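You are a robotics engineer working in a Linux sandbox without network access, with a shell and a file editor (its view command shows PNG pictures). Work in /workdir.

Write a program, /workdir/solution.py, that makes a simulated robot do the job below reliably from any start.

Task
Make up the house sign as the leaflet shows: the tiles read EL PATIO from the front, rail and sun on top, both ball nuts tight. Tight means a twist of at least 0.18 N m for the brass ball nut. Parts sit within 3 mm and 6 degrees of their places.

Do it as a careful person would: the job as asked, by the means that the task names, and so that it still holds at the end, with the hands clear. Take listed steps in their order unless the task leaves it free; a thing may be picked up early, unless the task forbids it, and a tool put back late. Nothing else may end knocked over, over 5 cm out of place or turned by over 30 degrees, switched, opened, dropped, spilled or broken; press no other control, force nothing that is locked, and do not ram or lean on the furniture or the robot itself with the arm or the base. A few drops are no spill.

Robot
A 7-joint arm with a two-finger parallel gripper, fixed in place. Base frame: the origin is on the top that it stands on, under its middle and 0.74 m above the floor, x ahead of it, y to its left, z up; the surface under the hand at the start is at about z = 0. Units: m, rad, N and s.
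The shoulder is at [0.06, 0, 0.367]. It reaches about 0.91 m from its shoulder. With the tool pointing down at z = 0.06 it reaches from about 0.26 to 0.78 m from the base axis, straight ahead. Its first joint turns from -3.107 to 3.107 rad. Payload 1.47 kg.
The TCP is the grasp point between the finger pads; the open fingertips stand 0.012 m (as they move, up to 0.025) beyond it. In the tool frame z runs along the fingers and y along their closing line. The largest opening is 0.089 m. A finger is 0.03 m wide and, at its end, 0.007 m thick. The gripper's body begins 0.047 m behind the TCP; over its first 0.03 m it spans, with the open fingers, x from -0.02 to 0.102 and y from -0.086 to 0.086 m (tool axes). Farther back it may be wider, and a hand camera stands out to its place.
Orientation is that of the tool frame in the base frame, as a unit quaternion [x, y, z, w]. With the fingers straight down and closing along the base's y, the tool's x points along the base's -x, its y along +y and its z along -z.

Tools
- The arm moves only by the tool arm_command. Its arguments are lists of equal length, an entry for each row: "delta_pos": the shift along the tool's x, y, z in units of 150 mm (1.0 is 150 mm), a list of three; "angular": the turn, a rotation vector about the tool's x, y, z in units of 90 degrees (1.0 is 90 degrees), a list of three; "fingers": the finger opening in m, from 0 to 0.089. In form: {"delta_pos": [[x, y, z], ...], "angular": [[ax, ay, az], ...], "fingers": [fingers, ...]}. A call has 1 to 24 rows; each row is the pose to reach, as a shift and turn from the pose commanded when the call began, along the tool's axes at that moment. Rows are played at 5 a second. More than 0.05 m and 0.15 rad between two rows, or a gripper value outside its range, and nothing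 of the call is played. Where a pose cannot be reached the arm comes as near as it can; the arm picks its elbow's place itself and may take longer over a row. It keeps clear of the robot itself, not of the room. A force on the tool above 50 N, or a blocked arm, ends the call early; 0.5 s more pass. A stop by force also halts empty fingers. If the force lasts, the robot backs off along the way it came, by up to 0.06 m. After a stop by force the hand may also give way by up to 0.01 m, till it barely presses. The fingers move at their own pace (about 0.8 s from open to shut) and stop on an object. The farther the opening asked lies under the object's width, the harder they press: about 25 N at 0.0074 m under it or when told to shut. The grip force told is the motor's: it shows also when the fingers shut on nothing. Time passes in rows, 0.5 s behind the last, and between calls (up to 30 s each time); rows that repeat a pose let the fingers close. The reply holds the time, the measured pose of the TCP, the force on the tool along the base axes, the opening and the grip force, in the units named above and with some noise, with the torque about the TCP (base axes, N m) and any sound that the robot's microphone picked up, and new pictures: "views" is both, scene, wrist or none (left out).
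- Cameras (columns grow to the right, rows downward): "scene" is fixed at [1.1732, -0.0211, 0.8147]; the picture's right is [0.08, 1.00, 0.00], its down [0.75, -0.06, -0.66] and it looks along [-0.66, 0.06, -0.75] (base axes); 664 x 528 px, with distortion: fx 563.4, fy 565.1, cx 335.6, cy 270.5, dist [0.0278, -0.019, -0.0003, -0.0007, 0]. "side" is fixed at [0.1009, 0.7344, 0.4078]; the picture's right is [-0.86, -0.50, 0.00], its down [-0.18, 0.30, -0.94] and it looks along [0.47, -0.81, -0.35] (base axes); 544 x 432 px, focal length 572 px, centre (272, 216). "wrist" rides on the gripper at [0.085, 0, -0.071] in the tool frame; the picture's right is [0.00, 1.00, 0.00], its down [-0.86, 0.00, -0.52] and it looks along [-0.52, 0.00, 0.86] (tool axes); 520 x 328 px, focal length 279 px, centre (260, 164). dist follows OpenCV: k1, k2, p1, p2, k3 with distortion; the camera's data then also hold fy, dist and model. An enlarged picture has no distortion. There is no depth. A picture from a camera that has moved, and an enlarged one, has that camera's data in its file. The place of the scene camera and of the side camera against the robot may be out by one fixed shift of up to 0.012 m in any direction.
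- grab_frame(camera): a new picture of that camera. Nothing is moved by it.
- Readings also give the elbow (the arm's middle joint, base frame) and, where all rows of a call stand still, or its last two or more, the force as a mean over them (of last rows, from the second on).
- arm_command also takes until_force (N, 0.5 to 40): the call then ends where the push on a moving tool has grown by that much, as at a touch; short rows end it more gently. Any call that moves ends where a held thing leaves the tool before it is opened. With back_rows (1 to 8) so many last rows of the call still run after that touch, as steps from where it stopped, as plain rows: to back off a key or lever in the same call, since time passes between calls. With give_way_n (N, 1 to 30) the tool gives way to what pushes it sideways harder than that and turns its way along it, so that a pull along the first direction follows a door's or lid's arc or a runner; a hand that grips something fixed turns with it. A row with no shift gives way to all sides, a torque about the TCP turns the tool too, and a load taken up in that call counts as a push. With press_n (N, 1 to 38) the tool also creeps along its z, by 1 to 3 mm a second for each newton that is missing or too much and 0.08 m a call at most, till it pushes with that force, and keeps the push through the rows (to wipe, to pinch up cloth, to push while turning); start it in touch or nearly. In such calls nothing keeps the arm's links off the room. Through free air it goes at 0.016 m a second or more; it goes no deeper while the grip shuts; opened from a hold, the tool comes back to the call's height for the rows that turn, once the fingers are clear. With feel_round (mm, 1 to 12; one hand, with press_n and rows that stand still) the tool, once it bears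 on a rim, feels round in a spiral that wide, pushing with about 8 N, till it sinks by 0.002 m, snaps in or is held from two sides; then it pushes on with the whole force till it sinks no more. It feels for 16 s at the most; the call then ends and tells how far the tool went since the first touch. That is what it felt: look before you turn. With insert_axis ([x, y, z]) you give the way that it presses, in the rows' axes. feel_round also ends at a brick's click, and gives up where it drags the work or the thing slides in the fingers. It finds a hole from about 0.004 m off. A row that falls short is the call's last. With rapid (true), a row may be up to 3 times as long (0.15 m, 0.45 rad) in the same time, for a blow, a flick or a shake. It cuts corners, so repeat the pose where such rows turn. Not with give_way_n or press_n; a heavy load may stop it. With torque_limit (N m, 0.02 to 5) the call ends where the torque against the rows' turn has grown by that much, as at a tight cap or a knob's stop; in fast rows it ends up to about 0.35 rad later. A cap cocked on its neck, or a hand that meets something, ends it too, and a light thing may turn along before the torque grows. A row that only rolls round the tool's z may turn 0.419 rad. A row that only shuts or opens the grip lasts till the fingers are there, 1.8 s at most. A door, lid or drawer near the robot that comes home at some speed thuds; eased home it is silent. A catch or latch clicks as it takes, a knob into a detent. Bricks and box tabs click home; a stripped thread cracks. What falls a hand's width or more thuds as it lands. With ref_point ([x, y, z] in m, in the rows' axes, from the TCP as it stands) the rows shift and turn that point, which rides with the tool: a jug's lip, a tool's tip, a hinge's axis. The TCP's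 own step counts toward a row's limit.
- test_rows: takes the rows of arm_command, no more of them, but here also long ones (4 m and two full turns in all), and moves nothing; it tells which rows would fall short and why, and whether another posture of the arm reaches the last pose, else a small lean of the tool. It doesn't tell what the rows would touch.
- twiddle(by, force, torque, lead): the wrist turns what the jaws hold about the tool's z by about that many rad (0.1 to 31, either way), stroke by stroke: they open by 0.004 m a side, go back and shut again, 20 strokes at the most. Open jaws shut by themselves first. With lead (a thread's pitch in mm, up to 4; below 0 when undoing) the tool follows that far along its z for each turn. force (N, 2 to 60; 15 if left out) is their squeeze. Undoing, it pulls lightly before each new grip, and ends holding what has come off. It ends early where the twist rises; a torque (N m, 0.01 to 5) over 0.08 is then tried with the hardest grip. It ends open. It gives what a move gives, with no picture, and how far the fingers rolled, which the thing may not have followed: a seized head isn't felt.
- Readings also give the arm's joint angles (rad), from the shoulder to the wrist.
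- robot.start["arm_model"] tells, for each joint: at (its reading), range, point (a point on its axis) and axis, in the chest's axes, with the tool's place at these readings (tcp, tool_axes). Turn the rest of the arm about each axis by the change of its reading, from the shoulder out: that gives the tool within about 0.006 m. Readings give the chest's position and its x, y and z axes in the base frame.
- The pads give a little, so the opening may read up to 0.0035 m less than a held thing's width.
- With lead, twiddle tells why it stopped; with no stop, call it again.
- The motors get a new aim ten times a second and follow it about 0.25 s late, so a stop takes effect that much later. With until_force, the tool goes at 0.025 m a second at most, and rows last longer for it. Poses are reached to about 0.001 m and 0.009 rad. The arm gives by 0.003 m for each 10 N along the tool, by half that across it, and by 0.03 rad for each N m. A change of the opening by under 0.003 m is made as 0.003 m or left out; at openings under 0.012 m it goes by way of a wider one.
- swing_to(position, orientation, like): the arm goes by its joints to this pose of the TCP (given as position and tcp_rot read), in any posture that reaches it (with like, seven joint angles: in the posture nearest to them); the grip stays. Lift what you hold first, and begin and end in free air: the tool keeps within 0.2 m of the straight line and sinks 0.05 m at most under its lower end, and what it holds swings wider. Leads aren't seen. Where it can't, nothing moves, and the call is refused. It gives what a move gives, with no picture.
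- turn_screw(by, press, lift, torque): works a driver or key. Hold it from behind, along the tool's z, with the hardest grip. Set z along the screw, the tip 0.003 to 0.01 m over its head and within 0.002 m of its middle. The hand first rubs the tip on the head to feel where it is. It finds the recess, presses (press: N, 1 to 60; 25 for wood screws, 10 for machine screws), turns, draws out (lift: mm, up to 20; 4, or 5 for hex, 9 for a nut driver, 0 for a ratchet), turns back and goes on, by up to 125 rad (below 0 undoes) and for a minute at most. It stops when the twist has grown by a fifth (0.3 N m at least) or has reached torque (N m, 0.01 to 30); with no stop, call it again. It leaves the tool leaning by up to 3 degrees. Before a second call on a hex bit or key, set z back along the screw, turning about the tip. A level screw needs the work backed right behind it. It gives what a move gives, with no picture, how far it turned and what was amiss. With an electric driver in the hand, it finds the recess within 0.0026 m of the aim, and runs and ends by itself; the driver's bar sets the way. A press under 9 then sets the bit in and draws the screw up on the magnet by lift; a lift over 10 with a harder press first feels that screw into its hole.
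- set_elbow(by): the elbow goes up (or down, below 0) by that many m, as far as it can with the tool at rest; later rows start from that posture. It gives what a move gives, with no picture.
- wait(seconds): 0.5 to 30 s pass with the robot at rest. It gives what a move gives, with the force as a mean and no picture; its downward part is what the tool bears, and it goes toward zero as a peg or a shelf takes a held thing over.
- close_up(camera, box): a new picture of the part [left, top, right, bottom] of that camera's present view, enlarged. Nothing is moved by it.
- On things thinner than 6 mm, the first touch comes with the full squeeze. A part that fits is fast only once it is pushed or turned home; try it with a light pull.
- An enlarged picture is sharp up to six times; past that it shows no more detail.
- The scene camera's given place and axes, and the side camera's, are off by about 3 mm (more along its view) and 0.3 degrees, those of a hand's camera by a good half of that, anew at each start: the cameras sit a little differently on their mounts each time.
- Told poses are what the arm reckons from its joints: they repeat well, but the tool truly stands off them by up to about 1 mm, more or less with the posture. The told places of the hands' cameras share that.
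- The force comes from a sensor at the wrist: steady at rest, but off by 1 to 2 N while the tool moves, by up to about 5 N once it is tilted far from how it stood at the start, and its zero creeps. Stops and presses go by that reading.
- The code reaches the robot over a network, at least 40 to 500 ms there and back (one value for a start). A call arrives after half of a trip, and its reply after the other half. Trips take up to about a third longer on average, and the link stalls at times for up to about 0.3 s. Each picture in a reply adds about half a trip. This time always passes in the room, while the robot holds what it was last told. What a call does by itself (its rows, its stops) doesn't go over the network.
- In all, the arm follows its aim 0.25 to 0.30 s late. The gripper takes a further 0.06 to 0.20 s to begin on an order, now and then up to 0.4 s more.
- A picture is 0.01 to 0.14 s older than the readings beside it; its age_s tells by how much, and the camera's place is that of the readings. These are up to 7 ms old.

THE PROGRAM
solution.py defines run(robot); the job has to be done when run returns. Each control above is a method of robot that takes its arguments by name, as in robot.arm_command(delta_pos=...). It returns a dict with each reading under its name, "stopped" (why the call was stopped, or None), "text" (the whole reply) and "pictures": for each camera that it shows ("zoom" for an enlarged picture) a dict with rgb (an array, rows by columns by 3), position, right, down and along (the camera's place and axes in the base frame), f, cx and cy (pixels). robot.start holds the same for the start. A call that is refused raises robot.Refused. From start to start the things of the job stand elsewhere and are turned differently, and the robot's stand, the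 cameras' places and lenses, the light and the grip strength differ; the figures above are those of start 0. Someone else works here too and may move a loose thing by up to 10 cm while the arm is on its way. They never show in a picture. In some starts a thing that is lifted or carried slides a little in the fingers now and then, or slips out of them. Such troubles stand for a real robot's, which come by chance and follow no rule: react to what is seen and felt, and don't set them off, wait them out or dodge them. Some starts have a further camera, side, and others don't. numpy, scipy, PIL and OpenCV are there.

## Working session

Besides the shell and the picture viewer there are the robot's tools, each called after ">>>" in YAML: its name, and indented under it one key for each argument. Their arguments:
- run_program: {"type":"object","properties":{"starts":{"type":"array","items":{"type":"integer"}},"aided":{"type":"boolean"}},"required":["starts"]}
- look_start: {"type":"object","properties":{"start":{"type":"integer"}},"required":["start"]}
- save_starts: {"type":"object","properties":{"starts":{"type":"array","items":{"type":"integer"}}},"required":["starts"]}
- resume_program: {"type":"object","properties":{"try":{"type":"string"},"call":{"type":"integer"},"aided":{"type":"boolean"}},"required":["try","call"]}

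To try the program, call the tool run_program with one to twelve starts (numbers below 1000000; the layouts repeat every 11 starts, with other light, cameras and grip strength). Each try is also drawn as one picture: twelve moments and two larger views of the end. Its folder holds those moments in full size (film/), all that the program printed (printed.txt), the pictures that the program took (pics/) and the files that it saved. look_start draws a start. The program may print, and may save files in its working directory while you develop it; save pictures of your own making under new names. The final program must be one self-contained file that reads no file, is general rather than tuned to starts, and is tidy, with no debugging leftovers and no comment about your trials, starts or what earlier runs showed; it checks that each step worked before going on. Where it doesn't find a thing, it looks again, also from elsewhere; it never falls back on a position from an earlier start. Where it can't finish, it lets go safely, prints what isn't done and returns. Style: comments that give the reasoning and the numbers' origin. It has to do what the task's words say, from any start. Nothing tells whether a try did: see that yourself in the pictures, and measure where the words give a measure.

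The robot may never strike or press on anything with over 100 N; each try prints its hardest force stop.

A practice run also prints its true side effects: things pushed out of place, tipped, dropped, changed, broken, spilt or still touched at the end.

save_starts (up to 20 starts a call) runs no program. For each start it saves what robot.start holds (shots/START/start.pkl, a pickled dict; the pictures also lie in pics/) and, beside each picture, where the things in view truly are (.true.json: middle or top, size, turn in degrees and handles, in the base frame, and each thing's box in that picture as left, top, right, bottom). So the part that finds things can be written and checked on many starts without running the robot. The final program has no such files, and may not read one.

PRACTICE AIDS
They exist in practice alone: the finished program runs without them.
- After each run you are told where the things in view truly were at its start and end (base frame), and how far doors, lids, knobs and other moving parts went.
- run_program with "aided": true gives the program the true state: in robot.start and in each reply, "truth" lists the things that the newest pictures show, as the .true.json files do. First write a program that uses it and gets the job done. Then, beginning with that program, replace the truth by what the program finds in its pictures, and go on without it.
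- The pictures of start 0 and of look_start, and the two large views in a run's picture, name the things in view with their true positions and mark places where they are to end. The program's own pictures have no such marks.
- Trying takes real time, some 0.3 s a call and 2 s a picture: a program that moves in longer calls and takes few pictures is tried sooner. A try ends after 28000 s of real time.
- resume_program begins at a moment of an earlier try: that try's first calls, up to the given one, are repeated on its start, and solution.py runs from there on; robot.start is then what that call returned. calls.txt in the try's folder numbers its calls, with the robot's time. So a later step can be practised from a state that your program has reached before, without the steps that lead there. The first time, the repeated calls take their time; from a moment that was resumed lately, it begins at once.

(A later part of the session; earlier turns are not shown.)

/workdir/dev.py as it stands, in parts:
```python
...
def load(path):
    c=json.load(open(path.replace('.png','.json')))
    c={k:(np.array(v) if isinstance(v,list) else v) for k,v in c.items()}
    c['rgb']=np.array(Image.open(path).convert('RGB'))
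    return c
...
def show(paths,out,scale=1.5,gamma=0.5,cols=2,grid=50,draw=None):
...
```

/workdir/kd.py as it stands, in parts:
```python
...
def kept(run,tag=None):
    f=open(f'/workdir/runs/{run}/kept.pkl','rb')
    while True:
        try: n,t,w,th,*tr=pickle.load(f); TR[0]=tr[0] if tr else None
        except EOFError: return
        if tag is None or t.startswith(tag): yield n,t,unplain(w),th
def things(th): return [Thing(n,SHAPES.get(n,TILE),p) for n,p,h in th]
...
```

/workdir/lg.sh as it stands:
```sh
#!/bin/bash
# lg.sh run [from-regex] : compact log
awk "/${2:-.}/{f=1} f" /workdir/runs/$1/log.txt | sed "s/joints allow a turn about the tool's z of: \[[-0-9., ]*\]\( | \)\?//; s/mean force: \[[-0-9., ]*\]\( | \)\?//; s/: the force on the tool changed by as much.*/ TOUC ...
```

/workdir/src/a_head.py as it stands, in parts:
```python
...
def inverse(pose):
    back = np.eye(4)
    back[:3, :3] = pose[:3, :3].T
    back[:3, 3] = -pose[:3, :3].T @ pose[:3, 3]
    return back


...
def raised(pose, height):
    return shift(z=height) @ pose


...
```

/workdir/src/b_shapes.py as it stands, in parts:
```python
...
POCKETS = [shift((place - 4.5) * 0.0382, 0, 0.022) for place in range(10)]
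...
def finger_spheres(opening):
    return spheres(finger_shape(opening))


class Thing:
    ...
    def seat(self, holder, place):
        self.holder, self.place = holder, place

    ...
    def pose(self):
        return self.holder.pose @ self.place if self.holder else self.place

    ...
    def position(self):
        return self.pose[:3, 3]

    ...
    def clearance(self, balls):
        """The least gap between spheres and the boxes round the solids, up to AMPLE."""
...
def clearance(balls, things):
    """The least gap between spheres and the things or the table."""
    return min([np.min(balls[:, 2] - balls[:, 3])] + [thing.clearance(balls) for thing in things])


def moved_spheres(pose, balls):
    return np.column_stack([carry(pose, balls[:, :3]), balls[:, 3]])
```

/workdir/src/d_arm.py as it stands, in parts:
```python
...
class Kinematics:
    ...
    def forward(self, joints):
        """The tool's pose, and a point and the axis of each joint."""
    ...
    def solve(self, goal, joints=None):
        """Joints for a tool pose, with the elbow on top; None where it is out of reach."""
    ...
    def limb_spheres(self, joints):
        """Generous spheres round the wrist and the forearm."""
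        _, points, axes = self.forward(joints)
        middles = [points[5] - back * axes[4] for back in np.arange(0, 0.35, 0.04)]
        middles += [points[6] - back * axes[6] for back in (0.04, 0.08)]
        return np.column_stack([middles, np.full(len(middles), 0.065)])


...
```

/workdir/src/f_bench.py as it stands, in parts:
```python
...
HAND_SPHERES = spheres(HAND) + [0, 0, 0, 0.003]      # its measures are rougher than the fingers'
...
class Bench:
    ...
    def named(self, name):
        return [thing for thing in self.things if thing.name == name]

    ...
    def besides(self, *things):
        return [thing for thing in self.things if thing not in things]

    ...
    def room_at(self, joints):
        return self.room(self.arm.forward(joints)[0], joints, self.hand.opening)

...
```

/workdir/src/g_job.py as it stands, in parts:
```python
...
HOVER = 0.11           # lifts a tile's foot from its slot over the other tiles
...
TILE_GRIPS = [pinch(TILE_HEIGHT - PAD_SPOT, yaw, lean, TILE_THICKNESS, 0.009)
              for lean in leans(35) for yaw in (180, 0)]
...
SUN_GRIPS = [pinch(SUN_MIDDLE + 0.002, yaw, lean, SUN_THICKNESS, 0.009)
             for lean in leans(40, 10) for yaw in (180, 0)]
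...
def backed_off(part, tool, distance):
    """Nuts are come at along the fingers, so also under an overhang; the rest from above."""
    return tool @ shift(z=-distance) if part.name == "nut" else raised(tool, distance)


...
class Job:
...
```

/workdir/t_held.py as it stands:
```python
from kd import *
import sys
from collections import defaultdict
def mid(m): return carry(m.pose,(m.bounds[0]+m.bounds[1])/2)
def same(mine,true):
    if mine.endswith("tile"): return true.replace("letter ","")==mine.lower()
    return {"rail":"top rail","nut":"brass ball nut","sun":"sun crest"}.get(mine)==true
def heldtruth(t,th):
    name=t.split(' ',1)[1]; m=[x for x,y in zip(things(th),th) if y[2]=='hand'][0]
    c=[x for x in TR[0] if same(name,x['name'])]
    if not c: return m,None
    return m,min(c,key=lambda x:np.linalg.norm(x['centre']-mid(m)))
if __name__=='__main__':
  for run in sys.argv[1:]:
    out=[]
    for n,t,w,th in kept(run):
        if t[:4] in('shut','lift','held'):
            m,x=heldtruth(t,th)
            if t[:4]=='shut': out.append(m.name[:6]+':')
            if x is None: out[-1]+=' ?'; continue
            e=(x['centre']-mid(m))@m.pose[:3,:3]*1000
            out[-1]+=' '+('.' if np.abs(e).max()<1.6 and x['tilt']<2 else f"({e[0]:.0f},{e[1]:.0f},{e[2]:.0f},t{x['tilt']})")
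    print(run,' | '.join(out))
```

View /workdir/runs/010_start11/film.png

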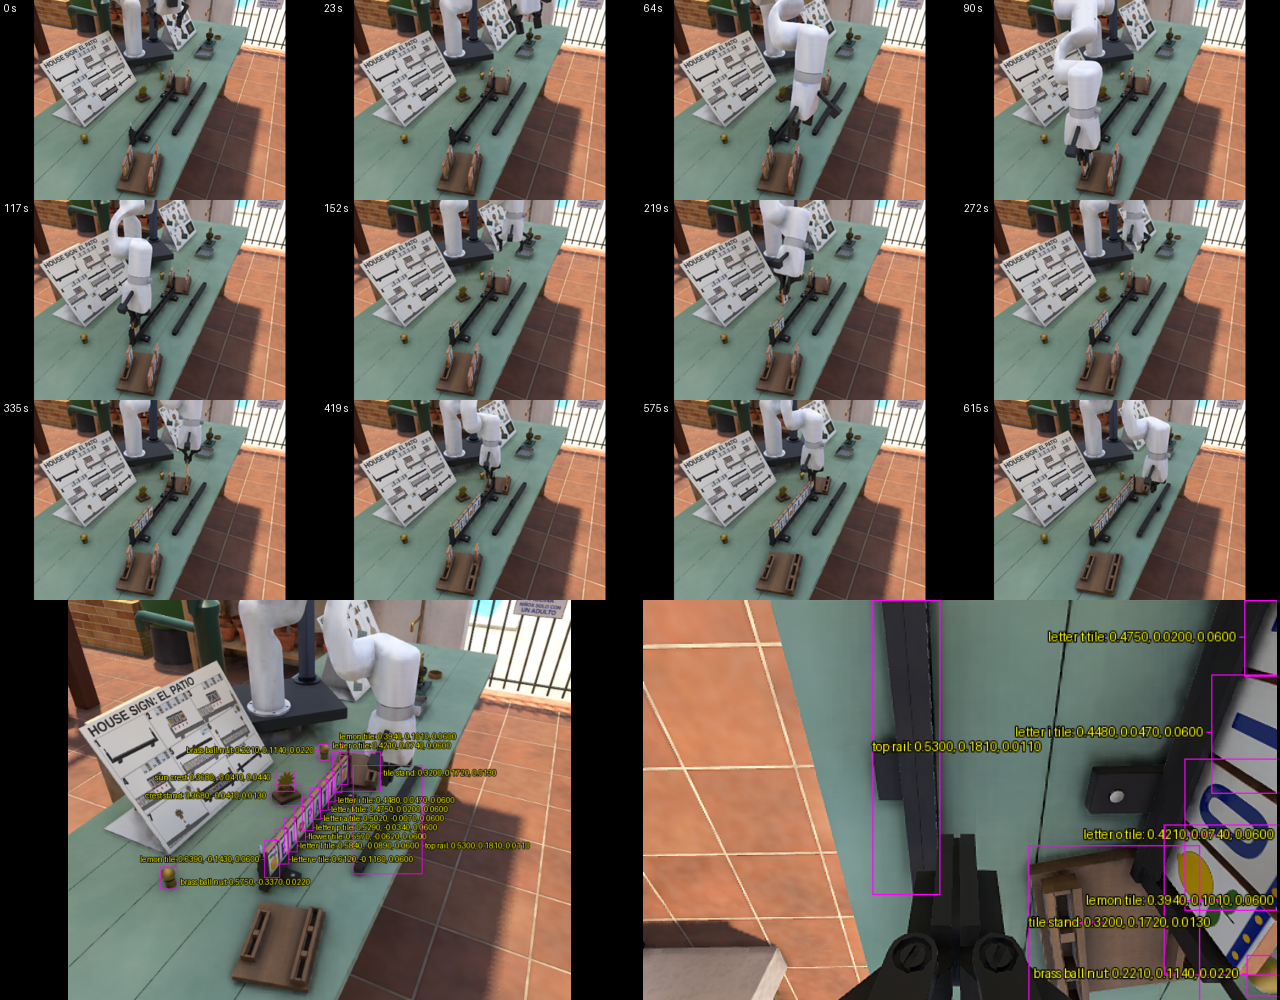

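```bash
cd /workdir && ./lg.sh 010_start11 "^grip rail" 250 | grep -v "TRUE" | grep -E "^ +\[|TEXT" | sed 's/ q \[[^]]*\]//' | tail -9; ./lg.sh 010_start14 "^grip E" 250 | grep -v "TRUE" | grep -E "^ +\[|TEXT|^lower" | sed 's/ q \[[^]]*\]//' | sed -n 8,24p
cat > t_v1.py <<'E'
from t_held import *
ims=[]
for run in ('010_start14','010_start20','010_start21'):
    L=[(n,t,w) for n,t,w,th in kept(run) if t[:4] in('shut','lift','held')][-3:]
    ims+=[w[0].rgb[:,150:370] for n,t,w in L]
show(ims,'pics/m1.png',1.3,0.7,6,0)
E
python3 t_v1.py
```

```text
  [357] arm_c t587.6 n2  [0.3958, 0.1011, 0.148] F [0.7, 0.6, -0.1] M [-0.09, 0.11, 0.0] o 0.0883 
  [358] swing t590.5 n0  [0.5721, 0.2213, 0.2122] F [1.0, 0.5, 0.0] M [-0.07, 0.16, -0.01] o 0.0887 
  [361] swing t595.1 n0  [0.511, 0.1619, 0.1393] F [1.0, 0.6, -0.1] M [-0.08, 0.15, 0.0] o 0.0887 
  [364] arm_c t598.6 n2  [0.511, 0.1619, 0.1392] F [1.0, 0.7, -0.1] M [-0.1, 0.15, 0.0] o 0.042 
  [365] arm_c t603.8 n11 {'until_force': 6} [0.5114, 0.1624, 0.0292] F [0.9, 0.6, -0.1] M [-0.08, 0.14, -0.01] o 0.042 
  [367] arm_c t606.7 n2  [0.5111, 0.1622, 0.0291] F [0.6, 0.1, -0.1] M [-0.15, 0.09, -0.07] o 0.022 
  [370] arm_c t610.1 n5  [0.511, 0.1618, 0.0488] F [0.8, 0.5, -4.5] M [-0.07, 0.12, -0.01] o 0.022 
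  [371] arm_c t611.7 n5  [0.5105, 0.1617, 0.113] F [0.9, 0.8, -0.3] M [-0.13, 0.14, 0.0] o 0.0 stopped in row 4: the held thing left the tool; the commanded pose is now the measured one
     TEXT stopped in row 4: the held thing left the tool; the commanded pose is now the measured one
  [89] arm_c t130.8 n5  [0.2444, 0.2951, 0.1978] F [-0.2, 0.2, -0.2] M [-0.04, -0.04, 0.0] o 0.008 
  [92] swing t134.7 n0  [0.6106, -0.116, 0.2079] F [-0.1, 0.1, -0.1] M [-0.02, -0.02, 0.0] o 0.008 
  [95] arm_c t137.0 n1  [0.6075, -0.1129, 0.2074] F [-0.2, 0.0, -0.1] M [-0.01, -0.03, 0.0] o 0.008 
  [96] arm_c t141.2 n9 {'until_force': 6} [0.6073, -0.113, 0.1199] F [-0.2, 0.1, -0.2] M [-0.01, -0.03, 0.0] o 0.008 
  [97] arm_c t142.1 n1 {'until_force': 6} [0.6104, -0.1159, 0.1156] F [-0.1, 0.1, -0.2] M [-0.03, -0.01, 0.0] o 0.008 
  [99] arm_c t146.8 n16 {'until_force': 9} [0.611, -0.1161, 0.1015] F [-0.6, -0.1, 1.0] M [-0.01, 0.0, 0.01] o 0.008 stopped in row 15 TOUCH
lower E tile 0 0 [-0.461  -0.1905  3.8004] [-0.5 -0.1  1. ]
  [100] arm_c t148.6 n7 {'until_force': 9} [0.6111, -0.116, 0.1015] F [-0.5, 0.0, 1.0] M [-0.05, -0.04, 0.01] o 0.008 stopped in row 6 TOUCH
lower E tile 0 0 [-0.6009 -0.3898  3.8002] [-0.4  0.   1. ]
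  [101] arm_c t150.1 n4  [0.6106, -0.1145, 0.1156] F [-0.2, -0.1, -0.2] M [0.01, -0.02, 0.01] o 0.008 
  [102] arm_c t150.9 n1 {'until_force': 6} [0.6099, -0.1161, 0.1157] F [0.0, 0.0, -0.2] M [0.0, 0.0, 0.0] o 0.008 
  [104] arm_c t155.5 n16 {'until_force': 9} [0.6105, -0.1166, 0.1017] F [0.4, 0.1, 1.3] M [0.02, -0.08, 0.0] o 0.008 stopped in row 14 TOUCH
lower E tile 0 1.5 [-0.6827  0.261   4.0007] [0.4 0.1 1.3]
  [105] arm_c t157.3 n7 {'until_force': 9} [0.6105, -0.1166, 0.1017] F [0.3, 0.3, 0.9] M [-0.01, -0.02, -0.01] o 0.008 stopped in row 5 TOUCH
lower E tile 0 1.5 [-0.6827  0.261   4.0007] [0.3 0.3 0.9]
  [106] arm_c t158.8 n4  [0.6095, -0.1164, 0.1152] F [-0.3, 0.1, -0.2] M [-0.01, -0.04, 0.0] o 0.008 
  [107] arm_c t159.7 n1 {'until_force': 6} [0.6116, -0.1144, 0.1155] F [-0.3, -0.1, -0.1] M [0.01, -0.05, 0.0] o 0.008 
```

View /workdir/pics/m1.png

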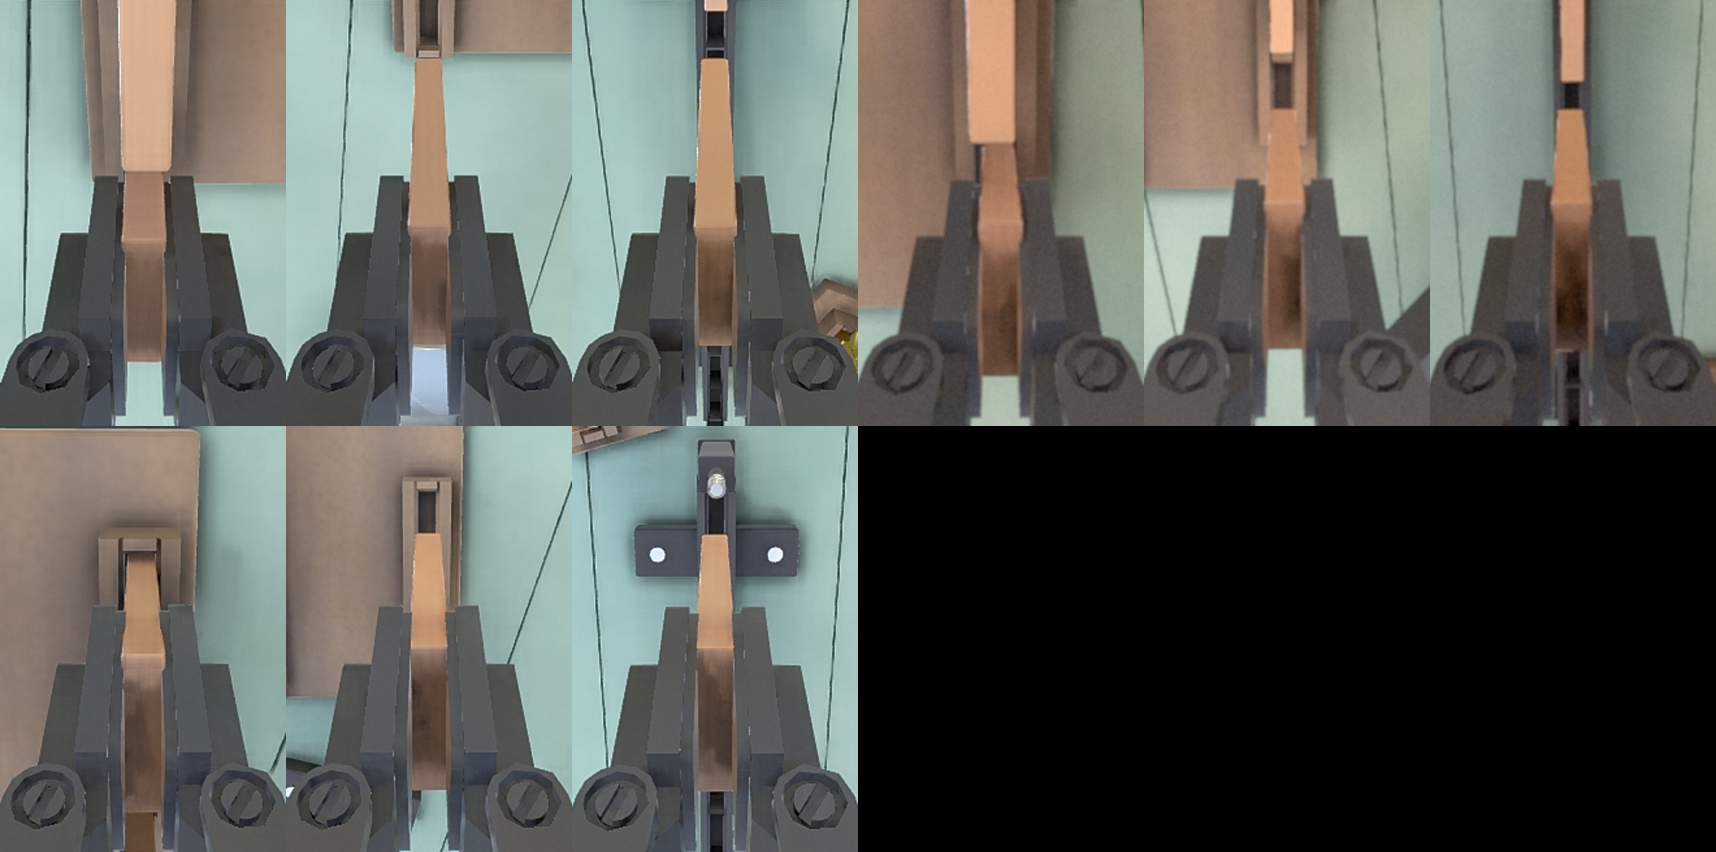

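```bash
cd /workdir && cat > off.py <<'E'
from kd import *
class FakeRobot:
    def __init__(s,st): s.start=pickle.load(open(f'/workdir/shots/{st%11}/start.pkl','rb'))
def jobat(run,th):
    job=Job(FakeRobot(int(run.split('start')[1]))); T=things(th); job.bench.things=T
    for t,(n,p,h) in zip(T,th):
        if h and h!='hand':
            H=min([x for x in T if x.name==h],key=lambda x:np.linalg.norm(x.position-t.position)); t.seat(H,inverse(H.pose)@p)
    return job
def last(run,tag=None): return list(kept(run,tag))[-1]
def why(job,part,tool,opening):
    j=job.hand.arm.solve(tool)
    if j is None: return 'reach'
    balls=np.vstack([moved_spheres(tool,np.vstack([HAND_SPHERES,finger_spheres(round(opening,3))])),job.hand.arm.limb_spheres(j)])
    d,n=min([(t.clearance(balls),t.name) for t in job.bench.besides(part)]+[(np.min(balls[:,2]-balls[:,3]),'table')]); return f'{n} {d*1000:.1f}'
E
cat > t_p1.py <<'E'
from off import *
for run in ('010_start15','010_start16'):
    job=jobat(run,last(run)[3]); b=job.bench; fr,=b.named('frame')
    tiles=b.named('tile'); L=max(tiles,key=lambda t:np.linalg.norm(t.position[:2])); print(run,L.position)
    for g in TILE_GRIPS:
        w=[why(job,L,backed_off(L,L.pose@g.pose,d),o) for d,o in ((0,g.width),(0,g.opening),(.04,g.opening),(HOVER,g.opening))]
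        if w[0]!='reach': print(g.width,g.pose[:3,2].round(2),g.pose[:3,0].round(1),(g.pose[:3,3]*1000).round(),w,why(job,L,fr.pose@POCKETS[2]@g.pose,g.opening))
E
python3 t_p1.py | cut -c1-200 | head -60; ./lg.sh 010_start12 "^grip sun" | grep -v TRUE | head -5 | cut -c1-200
```

```text
010_start15 [ 0.789  -0.3357  0.012 ]
0.035 [-0.   -0.42 -0.91] [ 0.  -0.9  0.4] [ 0. 13. 76.] ['tile 1.8', 'tile -1.2', 'tile 19.4', 'frame 30.0'] frame 30.0
0.035 [-0.   -0.5  -0.87] [ 0.  -0.9  0.5] [ 0.  6. 74.] ['tile 1.8', 'tile -1.2', 'tile 12.2', 'frame 30.0'] frame 30.0
0.035 [-0.   -0.5  -0.87] [ 0.  -0.9  0.5] [-0. 14. 75.] ['tile 1.8', 'tile -1.2', 'tile 17.2', 'frame 30.0'] frame 30.0
0.035 [-0.   -0.5  -0.87] [ 0.  -0.9  0.5] [ 0. -2. 84.] ['tile 1.8', 'tile -1.2', 'tile 21.7', 'frame 30.0'] frame 30.0
0.035 [-0.   -0.57 -0.82] [ 0.  -0.8  0.6] [ 0.  7. 73.] ['tile 1.8', 'tile -1.2', 'tile 11.4', 'frame 30.0'] frame 30.0
0.035 [-0.   -0.57 -0.82] [ 0.  -0.8  0.6] [-0. 14. 74.] ['tile 1.8', 'tile -1.2', 'tile 15.1', 'frame 30.0'] frame 30.0
0.035 [-0.   -0.57 -0.82] [ 0.  -0.8  0.6] [ 0. -0. 84.] ['tile 1.8', 'tile -1.2', 'tile 21.8', 'frame 30.0'] frame 30.0
0.035 [-0.   -0.64 -0.77] [ 0.  -0.8  0.6] [ 0.  8. 72.] ['tile 1.8', 'tile -1.2', 'tile 10.9', 'frame 30.0'] frame 30.0
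0.035 [-0.   -0.64 -0.77] [ 0.  -0.8  0.6] [-0. 15. 73.] ['tile 1.8', 'tile -1.2', 'tile 13.1', 'frame 30.0'] frame 30.0
0.035 [-0.   -0.64 -0.77] [ 0.  -0.8  0.6] [ 0.  1. 84.] ['tile 1.8', 'tile -1.2', 'tile 22.0', 'frame 30.0'] frame 30.0
0.035 [ 0.   -0.42 -0.91] [ 0.   0.9 -0.4] [-0. 13. 76.] ['tile 1.8', 'tile -1.2', 'tile 19.4', 'frame 30.0'] frame 30.0
0.035 [ 0.   -0.5  -0.87] [ 0.   0.9 -0.5] [-0.  6. 74.] ['tile 1.8', 'tile -1.2', 'tile 12.2', 'frame 30.0'] frame 30.0
0.035 [ 0.   -0.5  -0.87] [ 0.   0.9 -0.5] [-0. -2. 84.] ['tile 1.8', 'tile -1.2', 'tile 21.7', 'frame 30.0'] frame 30.0
0.035 [ 0.   -0.5  -0.87] [ 0.   0.9 -0.5] [ 0. 14. 75.] ['tile 1.8', 'tile -1.2', 'tile 17.2', 'frame 30.0'] frame 30.0
0.035 [ 0.   -0.57 -0.82] [ 0.   0.8 -0.6] [-0.  7. 73.] ['tile 1.8', 'tile -1.2', 'tile 11.4', 'frame 30.0'] frame 30.0
0.035 [ 0.   -0.57 -0.82] [ 0.   0.8 -0.6] [-0. -0. 84.] ['tile 1.8', 'tile -1.2', 'tile 21.8', 'frame 30.0'] frame 30.0
0.035 [ 0.   -0.57 -0.82] [ 0.   0.8 -0.6] [ 0. 14. 74.] ['tile 1.8', 'tile -1.2', 'tile 15.1', 'frame 30.0'] frame 30.0
0.035 [ 0.   -0.64 -0.77] [ 0.   0.8 -0.6] [-0.  8. 72.] ['tile -1.0', 'tile -1.2', 'tile 10.9', 'frame 30.0'] frame 30.0
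0.035 [ 0.   -0.64 -0.77] [ 0.   0.8 -0.6] [-0.  1. 84.] ['tile 0.8', 'tile -1.2', 'tile 22.0', 'frame 30.0'] frame 30.0
0.035 [ 0.   -0.64 -0.77] [ 0.   0.8 -0.6] [ 0. 15. 73.] ['tile 1.8', 'tile -1.2', 'tile 13.1', 'frame 30.0'] frame 30.0
010_start16 [ 0.8129 -0.2956  0.012 ]
0.035 [-0.   -0.5  -0.87] [ 0.  -0.9  0.5] [ 0.  6. 74.] ['tile 1.8', 'tile -1.2', 'tile 12.2', 'frame 30.0'] frame 30.0
0.035 [-0.   -0.5  -0.87] [ 0.  -0.9  0.5] [-0. 14. 75.] ['tile 1.8', 'tile -1.2', 'tile 17.2', 'frame 30.0'] frame 30.0
0.035 [-0.   -0.57 -0.82] [ 0.  -0.8  0.6] [ 0.  7. 73.] ['tile 1.8', 'tile -1.2', 'tile 11.4', 'frame 30.0'] frame 30.0
0.035 [-0.   -0.57 -0.82] [ 0.  -0.8  0.6] [-0. 14. 74.] ['tile 1.8', 'tile -1.2', 'tile 15.1', 'frame 30.0'] frame 30.0
0.035 [-0.   -0.57 -0.82] [ 0.  -0.8  0.6] [ 0. -0. 84.] ['tile 1.8', 'tile -1.2', 'tile 21.8', 'frame 30.0'] frame 30.0
0.035 [-0.   -0.64 -0.77] [ 0.  -0.8  0.6] [ 0.  8. 72.] ['tile 1.8', 'tile -1.2', 'tile 10.9', 'frame 30.0'] frame 30.0
0.035 [-0.   -0.64 -0.77] [ 0.  -0.8  0.6] [-0. 15. 73.] ['tile 1.8', 'tile -1.2', 'tile 13.1', 'frame 30.0'] frame 30.0
0.035 [-0.   -0.64 -0.77] [ 0.  -0.8  0.6] [ 0.  1. 84.] ['tile 1.8', 'tile -1.2', 'tile 22.0', 'frame 30.0'] frame 30.0
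0.035 [ 0.   -0.5  -0.87] [ 0.   0.9 -0.5] [-0.  6. 74.] ['tile 1.8', 'tile -1.2', 'tile 12.2', 'frame 30.0'] frame 30.0
0.035 [ 0.   -0.5  -0.87] [ 0.   0.9 -0.5] [ 0. 14. 75.] ['tile 1.8', 'tile -1.2', 'tile 17.2', 'frame 30.0'] frame 30.0
0.035 [ 0.   -0.57 -0.82] [ 0.   0.8 -0.6] [-0.  7. 73.] ['tile 1.8', 'tile -1.2', 'tile 11.4', 'frame 30.0'] frame 30.0
0.035 [ 0.   -0.57 -0.82] [ 0.   0.8 -0.6] [-0. -0. 84.] ['tile 1.8', 'tile -1.2', 'tile 21.8', 'frame 30.0'] frame 30.0
0.035 [ 0.   -0.57 -0.82] [ 0.   0.8 -0.6] [ 0. 14. 74.] ['tile 1.8', 'tile -1.2', 'tile 15.1', 'frame 30.0'] frame 30.0
0.035 [ 0.   -0.64 -0.77] [ 0.   0.8 -0.6] [-0.  8. 72.] ['tile -1.0', 'tile -1.2', 'tile 10.9', 'frame 30.0'] frame 30.0
0.035 [ 0.   -0.64 -0.77] [ 0.   0.8 -0.6] [-0.  1. 84.] ['tile 0.8', 'tile -1.2', 'tile 22.0', 'frame 30.0'] frame 30.0
0.035 [ 0.   -0.64 -0.77] [ 0.   0.8 -0.6] [ 0. 15. 73.] ['tile 1.8', 'tile -1.2', 'tile 13.1', 'frame 30.0'] frame 30.0
grip sun [0.     3.1416 0.    ] [-0.     -0.      0.0507] 0.006
  [435] arm_c t1158.7 n2  [0.3359, 0.159, 0.209] F [0.8, 0.4, -0.9] M [-0.06, 0.1, -0.02] o 0.0887 q [0.147, -0.351, 0.398, 2.744, 0.199, 0.724, 1.574] 
Traceback (most recent call last):
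  File "solution.py", line 1271, in run
    _run(_Robot(robot))
```

```bash
cd /workdir && cat > t_p2.py <<'E'
from off import *
run='010_start12'; job=jobat(run,last(run)[3]); b=job.bench; h=job.hand
h.joints=np.array([0.147,-0.351,0.398,2.744,0.199,0.724,1.574]); h.aim=h.pose=h.arm.forward(h.joints)[0]; h.opening=0.0887
sun,=b.named('sun'); goal=raised(sun.pose@SUN_GRIPS[0].pose,HOVER); fin=h.arm.solve(goal)
print(h.arm.lowest,h.arm.highest,b.room_at(h.joints),b.room_at(fin),fin)
for pose,j in ((h.aim,h.joints),(goal,fin)):
    for r in np.arange(.04,.3,.04):
        j=h.arm.solve(raised(pose,r),j); print(round(r,2),j,j is not None and why(job,None,raised(pose,r),.0887))
        if j is None: break
E
python3 t_p2.py; grep -E "^lower flower|TRUE HELD flower" runs/010_start19/log.txt | sed 's/\[ */[/g; s/  */ /g'| awk '/^lower/{print} /TRUE/{l=$0}' | cut -c1-100 | head -30;  grep -A14 "^keep.*held flower" runs/010_start19/log.txt | grep -v "TEXT\|TRUE"| sed 's/ q \[[^]]*\]//' | cut -c1-170; ./lg.sh 010_start13 "^twiddled" | grep -E "twid|TEXT" | sed 's/ q \[[^]]*\]//' | cut -c1-250 | head -12
```

```text
[-2.9343 -1.9046 -2.9343  0.65   -2.9343 -1.5381 -2.9343] [2.9343 1.9395 2.9343 3.0391 2.9343 2.9867 2.9343] -0.0007662001986130651 0.03 [-0.0986 -0.2269 -0.      2.7915 -0.      0.5769  0.9349]
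0.04 [ 0.518  -0.4228  0.0064  2.6911  0.0004  0.8643  1.7233] reach
0.08 [ 0.5212 -0.491   0.0032  2.618  -0.001   1.0057  1.7242] A tile 30.0
0.12 [ 0.5227 -0.5343  0.0017  2.5305 -0.0016  1.1364  1.7245] A tile 30.0
0.16 [ 0.5235 -0.5561  0.0009  2.4305 -0.0019  1.2583  1.7246] A tile 30.0
0.2 [ 0.524  -0.5596  0.0006  2.3189 -0.0021  1.3734  1.7246] A tile 30.0
0.24 [ 0.5243 -0.5471  0.0004  2.1959 -0.0022  1.4839  1.7245] A tile 30.0
0.28 [ 0.5245 -0.5203  0.0003  2.0609 -0.0022  1.592   1.7244] A tile 30.0
0.04 [-0.0986 -0.3499 -0.      2.7516 -0.      0.7398  0.9349] A tile 30.0
0.08 [-0.0986 -0.4433 -0.      2.6927 -0.      0.8921  0.9349] A tile 30.0
0.12 [-0.0986 -0.5086  0.      2.6173 -0.      1.0327  0.9349] A tile 30.0
0.16 [-0.0986 -0.549   0.      2.5279 -0.      1.1626  0.9348] plinth 29.4
0.2 [-0.0986 -0.5682  0.      2.4261 -0.      1.2836  0.9348] plinth 28.1
0.24 [-0.0986 -0.5693  0.      2.3129 -0.      1.3979  0.9348] plinth 27.3
0.28 [-0.0986 -0.5547  0.      2.1884 -0.      1.5078  0.9348] plinth 26.9
lower flower tile 0 0 [-0.0949 -0.2519 3.5911] [0.2 0.3 0. ]
lower flower tile 0 0 [-0.4484 -0.1813 3.2911] [0.3 0.6 0.4]
lower flower tile 0 1.5 [-0.2958 -0.1118 3.592 ] [0.4 0.2 1.3]
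lower flower tile 0 1.5 [-0.6218 -0.2086 3.5275] [1.8 0.1 0.5]
lower flower tile 0 -1.5 [-0.9876 -1.3572 3.0133] [-0.1 0. 1.3]
lower flower tile 0 -1.5 [-1.129 -1.3572 3.0133] [0.3 -0.3 1. ]
lower flower tile 1.8 0 [1.1334 0.199 16.4133] [-0.2 0. 0.2]
lower flower tile 1.8 0 [1.4069 0.6795 16.0021] [-0.3 0. 0.7]
lower flower tile -1.8 0 [-2.3135 -0.7494 11.4695] [0.6 -0.7 -0.8]
lower flower tile -1.8 0 [-2.5501 -0.4884 10.8197] [0. -0.4 0.7]
lower flower tile -1.8 0 [-3.0132 -0.4301 9.8301] [-0.2 -0.1 0.9]
lower flower tile -1.8 0 [-2.308 -0.4199 9.3991] [0.3 -0.3 0.4]
lower flower tile 1.8 1.5 [0.9558 1.0855 15.7861] [-0.2 0.9 1.1]
lower flower tile 1.8 1.5 [0.5751 0.8598 15.3949] [0.9 0.7 0.9]
lower flower tile -1.8 -1.5 [-2.4221 -1.3965 14.4906] [-0.4 -0.1 1.4]
lower flower tile -1.8 -1.5 [-2.7757 -1.043 13.7906] [-0.4 0.1 1.6]
lower flower tile -1.8 -1.5 [-2.705 -1.1137 13.1906] [0. -0.2 1.5]
lower flower tile -1.8 -1.5 [-2.705 -0.9723 12.6906] [0.1 0. 1.4]
lower flower tile -1.8 -1.5 [-2.6548 -1.077 12.4923] [0.1 -0.3 1.7]
lower flower tile 1.8 -1.5 [1.0929 -1.1468 12.5923] [-0.3 -0.1 1.3]
lower flower tile 1.8 -1.5 [0.6184 -0.9007 12.0906] [-0.2 -0.4 1.7]
lower flower tile 1.8 -1.5 [0.0526 -0.7595 11.8906] [-0.4 -0.1 1.6]
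lower flower tile -1.8 1.5 [-2.6439 0.1141 10.9956] [1.1 0.9 1. ]
lower flower tile -1.8 1.5 [-2.8865 -0.0957 10.2143] [1.1 1.3 1.4]
lower flower tile -1.8 1.5 [-2.866 0.0012 10.0053] [1.3 0.9 1.3]
lower flower tile 0 3 [-1.041 0.3451 10.094 ] [1.9 1.9 0.8]
lower flower tile 0 3 [-1.271 0.226 10.0979] [2.9 1.2 0.4]
lower flower tile 0 -3 [-1.7524 -1.668 10.1331] [-0.8 -1.9 2. ]
lower flower tile 0 -3 [-1.0909 -1.7617 10.0115] [-1.4 -1.9 2.8]
lower flower tile 3.6 0 [1.2316 -0.4443 10.5169] [1.3 0.5 0.7]
keep 31 held flower tile
  [144] arm_c t206.5 n1  [0.4791, -0.1969, 0.206] F [0.2, -0.4, -0.5] M [0.05, 0.02, 0.02] o 0.0081 
  [145] arm_c t210.7 n9 {'until_force': 6} [0.479, -0.1971, 0.1187] F [0.0, -0.2, -0.6] M [0.01, -0.02, 0.01] o 0.0081 
  [146] arm_c t211.5 n1 {'until_force': 6} [0.4818, -0.1999, 0.114] F [0.0, -0.3, -0.6] M [0.04, 0.0, 0.02] o 0.0081 
  [148] arm_c t215.9 n16 {'until_force': 9} [0.4819, -0.1993, 0.0997] F [0.3, 0.2, -0.4] M [0.08, -0.02, 0.03] o 0.0081 stopped in row 14: the force on the tool changed b
lower flower tile 0 0 [-0.0949 -0.2519  3.5911] [0.2 0.3 0. ]
twiddled [0.6811 0.2881 3.5723]
  [372] twidd t657.9 n0 {'by': 31.0, 'lead': 1.0, 'torque': 0.25} [0.6951, -0.2005, 0.1491] F [0.3, -0.5, -0.4] M [0.06, 0.02, -0.01] o 0.0409 
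     TEXT fingers rolled: 16.057 | strokes: 6
twiddled [-0.2363 -0.3509  6.6723]
  [373] twidd t679.8 n0 {'by': 31.0, 'lead': 1.0, 'torque': 0.25} [0.6951, -0.2, 0.1494] F [0.3, -0.4, -0.1] M [0.05, 0.03, -0.02] o 0.0403 the twist at the wrist rose to the torque asked for
     TEXT fingers rolled: 0.524 | strokes: 2 | stopped: the twist at the wrist rose to the torque asked for
twiddled [0.1162 0.0036 6.3723]
  [374] twidd t691.8 n0 {'by': 31.0, 'lead': 1.0, 'torque': 0.25} [0.6951, -0.2, 0.1494] F [0.2, -0.5, -0.3] M [0.07, 0.01, -0.01] o 0.0409 the twist at the wrist rose to the torque asked for
     TEXT fingers rolled: 0.017 | strokes: 2 | stopped: the twist at the wrist rose to the torque asked for
twiddled [0.1162 0.0036 6.3723]
  [407] twidd t806.4 n0 {'by': 31.0, 'lead': 1.0, 'torque': 0.25} [0.406, 0.0879, 0.1529] F [0.0, -0.7, -0.3] M [0.11, -0.03, -0.02] o 0.0412 
     TEXT fingers rolled: 20.42 | strokes: 7
```

```bash
cd /workdir && for s in 19 21; do grep -E "^lower|TRUE HELD" runs/010_start$s/log.txt | sed 's/\[ */[/g; s/  */ /g' | awk '/^lower/{print $0 " || " l} /TRUE/{l=$0}' | sed 's/TRUE HELD [a-z]* tile//; s/yaw [0-9.]* [0-9]*//; s/lower [a-z]* tile//' | tail -32 | awk 'NR%2==0' | cut -c1-130; echo; done; grep "^grip" runs/010_start19/log.txt runs/010_start21/log.txt | cut -c1-120
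```

```text
 0 1.5 [-0.2958 -0.1118 3.592 ] [0.4 0.2 1.3] ||   [0.485, -0.203, 0.06] err [-9.7 -1.3 14.8]  tilt 1
 0 -1.5 [-0.9876 -1.3572 3.0133] [-0.1 0. 1.3] ||   [0.486, -0.203, 0.06] err [-9.7 0.7 14.3]  tilt 0
 1.8 0 [1.1334 0.199 16.4133] [-0.2 0. 0.2] ||   [0.484, -0.202, 0.073] err [-2.9 0.2 3.3]  tilt 1
 -1.8 0 [-2.3135 -0.7494 11.4695] [0.6 -0.7 -0.8] ||   [0.486, -0.203, 0.068] err [-6. -0.8 6.8]  tilt 1
 -1.8 0 [-3.0132 -0.4301 9.8301] [-0.2 -0.1 0.9] ||   [0.487, -0.204, 0.067] err [-3. -0. 2.1]  tilt 1
 1.8 1.5 [0.9558 1.0855 15.7861] [-0.2 0.9 1.1] ||   [0.483, -0.202, 0.073] err [-3.9 -1.1 3.1]  tilt 2
 -1.8 -1.5 [-2.4221 -1.3965 14.4906] [-0.4 -0.1 1.4] ||   [0.486, -0.203, 0.072] err [-4.9 0.7 3.4]  tilt 4
 -1.8 -1.5 [-2.705 -1.1137 13.1906] [0. -0.2 1.5] ||   [0.486, -0.202, 0.072] err [-4.2 -0.2 -0.9]  tilt 6
 -1.8 -1.5 [-2.6548 -1.077 12.4923] [0.1 -0.3 1.7] ||   [0.485, -0.202, 0.071] err [-4.7 0.5 -1.3]  tilt 8
 1.8 -1.5 [0.6184 -0.9007 12.0906] [-0.2 -0.4 1.7] ||   [0.483, -0.199, 0.072] err [-3.9 -0.1 -2.1]  tilt 9
 -1.8 1.5 [-2.6439 0.1141 10.9956] [1.1 0.9 1. ] ||   [0.483, -0.202, 0.071] err [-8.5 -0.6 2.3]  tilt 11
 -1.8 1.5 [-2.866 0.0012 10.0053] [1.3 0.9 1.3] ||   [0.483, -0.201, 0.071] err [-5.4 -0. -4.6]  tilt 13
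 0 3 [-1.271 0.226 10.0979] [2.9 1.2 0.4] ||   [0.482, -0.2, 0.071] err [-5.1 -0.7 -4.5]  tilt 14
 0 -3 [-1.0909 -1.7617 10.0115] [-1.4 -1.9 2.8] ||   [0.483, -0.198, 0.071] err [-6.1 0.1 -5.1]  tilt 14
 3.6 0 [1.5406 -0.3782 10.3023] [0.9 0.4 0.9] ||   [0.479, -0.197, 0.072] err [-6.3 0.6 -5.9]  tilt 15
 -3.6 0 [-4.5484 -0.2352 9.597 ] [-0.9 1.7 1.9] ||   [0.484, -0.202, 0.071] err [-5.4 0.6 -5.4]  tilt 15

 0 0 [-0.5544 -0.1127 7.5023] [0.9 -0.5 0.9] ||   [0.638, -0.213, 0.06] err [-3.3 -0.1 6.4]  tilt 3
 0 1.5 [-0.4804 0.6075 7.7087] [0.2 -0.5 1. ] ||   [0.637, -0.213, 0.06] err [-3.8 -0.1 6.4]  tilt 3
 0 -1.5 [-0.7838 -0.5463 7.7132] [-1. -0.4 1.8] ||   [0.638, -0.212, 0.06] err [-4.1 -0.2 6.3]  tilt 3
 1.8 0 [-0.6648 -0.3682 7.531 ] [-0.4 1.1 1.8] ||   [0.638, -0.212, 0.061] err [-3.7 -0.2 5.5]  tilt 4
 -1.8 0 [-0.6435 -0.1753 7.3775] [-0.2 -0.2 1.6] ||   [0.638, -0.213, 0.06] err [-3.4 0. 6.2]  tilt 3
 1.8 1.5 [-0.489 0.7999 7.7438] [0. 0.1 0.9] ||   [0.637, -0.213, 0.061] err [-3.4 -0.4 5.5]  tilt 4
 -1.8 -1.5 [-1.2472 -0.5936 17.0846] [1.3 1.3 1.4] ||   [0.639, -0.213, 0.07] err [-3.2 0.2 6.2]  tilt 3
 1.8 -1.5 [-0.4204 -0.7901 7.8332] [-0.5 -0.4 1.3] ||   [0.638, -0.212, 0.061] err [-3.3 -0. 5.7]  tilt 4
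 0 3 [-0.5264 1.2248 7.6912] [-1.2 0.6 1.1] ||   [0.637, -0.214, 0.06] err [-5.9 -0.3 16.4]  tilt 3
 0 -3 [-0.4049 -0.5478 7.5972] [-0.1 1.1 1.7] ||   [0.638, -0.212, 0.06] err [-6.6 -0.5 15.4]  tilt 3
 3.6 0 [-0.5901 -0.8331 7.9505] [-1.7 1.1 0.3] ||   [0.638, -0.212, 0.061] err [-5.4 0.5 18. ]  tilt 4
 -3.6 0 [-1.1335 -0.6052 16.2003] [-0.7 0.7 -1.4] ||   [0.638, -0.213, 0.069] err [-4.4 0.2 7.3]  tilt 3
 -3.6 0 [-1.9535 -0.862 7.4787] [-0.6 1.4 0.1] ||   [0.639, -0.214, 0.06] err [-2.5 0.6 6.6]  tilt 2

runs/010_start19/log.txt:grip lemon tile [0.     3.1416 0.    ] [-0.     -0.      0.0758] 0.008
runs/010_start19/log.txt:grip E tile [3.1416 0.     0.    ] [0.     0.     0.0758] 0.008
runs/010_start19/log.txt:grip L tile [-0.     -3.0543 -0.    ] [ 0.0011 -0.      0.0757] 0.008
runs/010_start19/log.txt:grip flower tile [-0.    -2.618 -0.   ] [ 0.0064 -0.      0.0741] 0.008
runs/010_start21/log.txt:grip lemon tile [-0.     -2.8798 -0.    ] [ 0.0033 -0.      0.0753] 0.008
```

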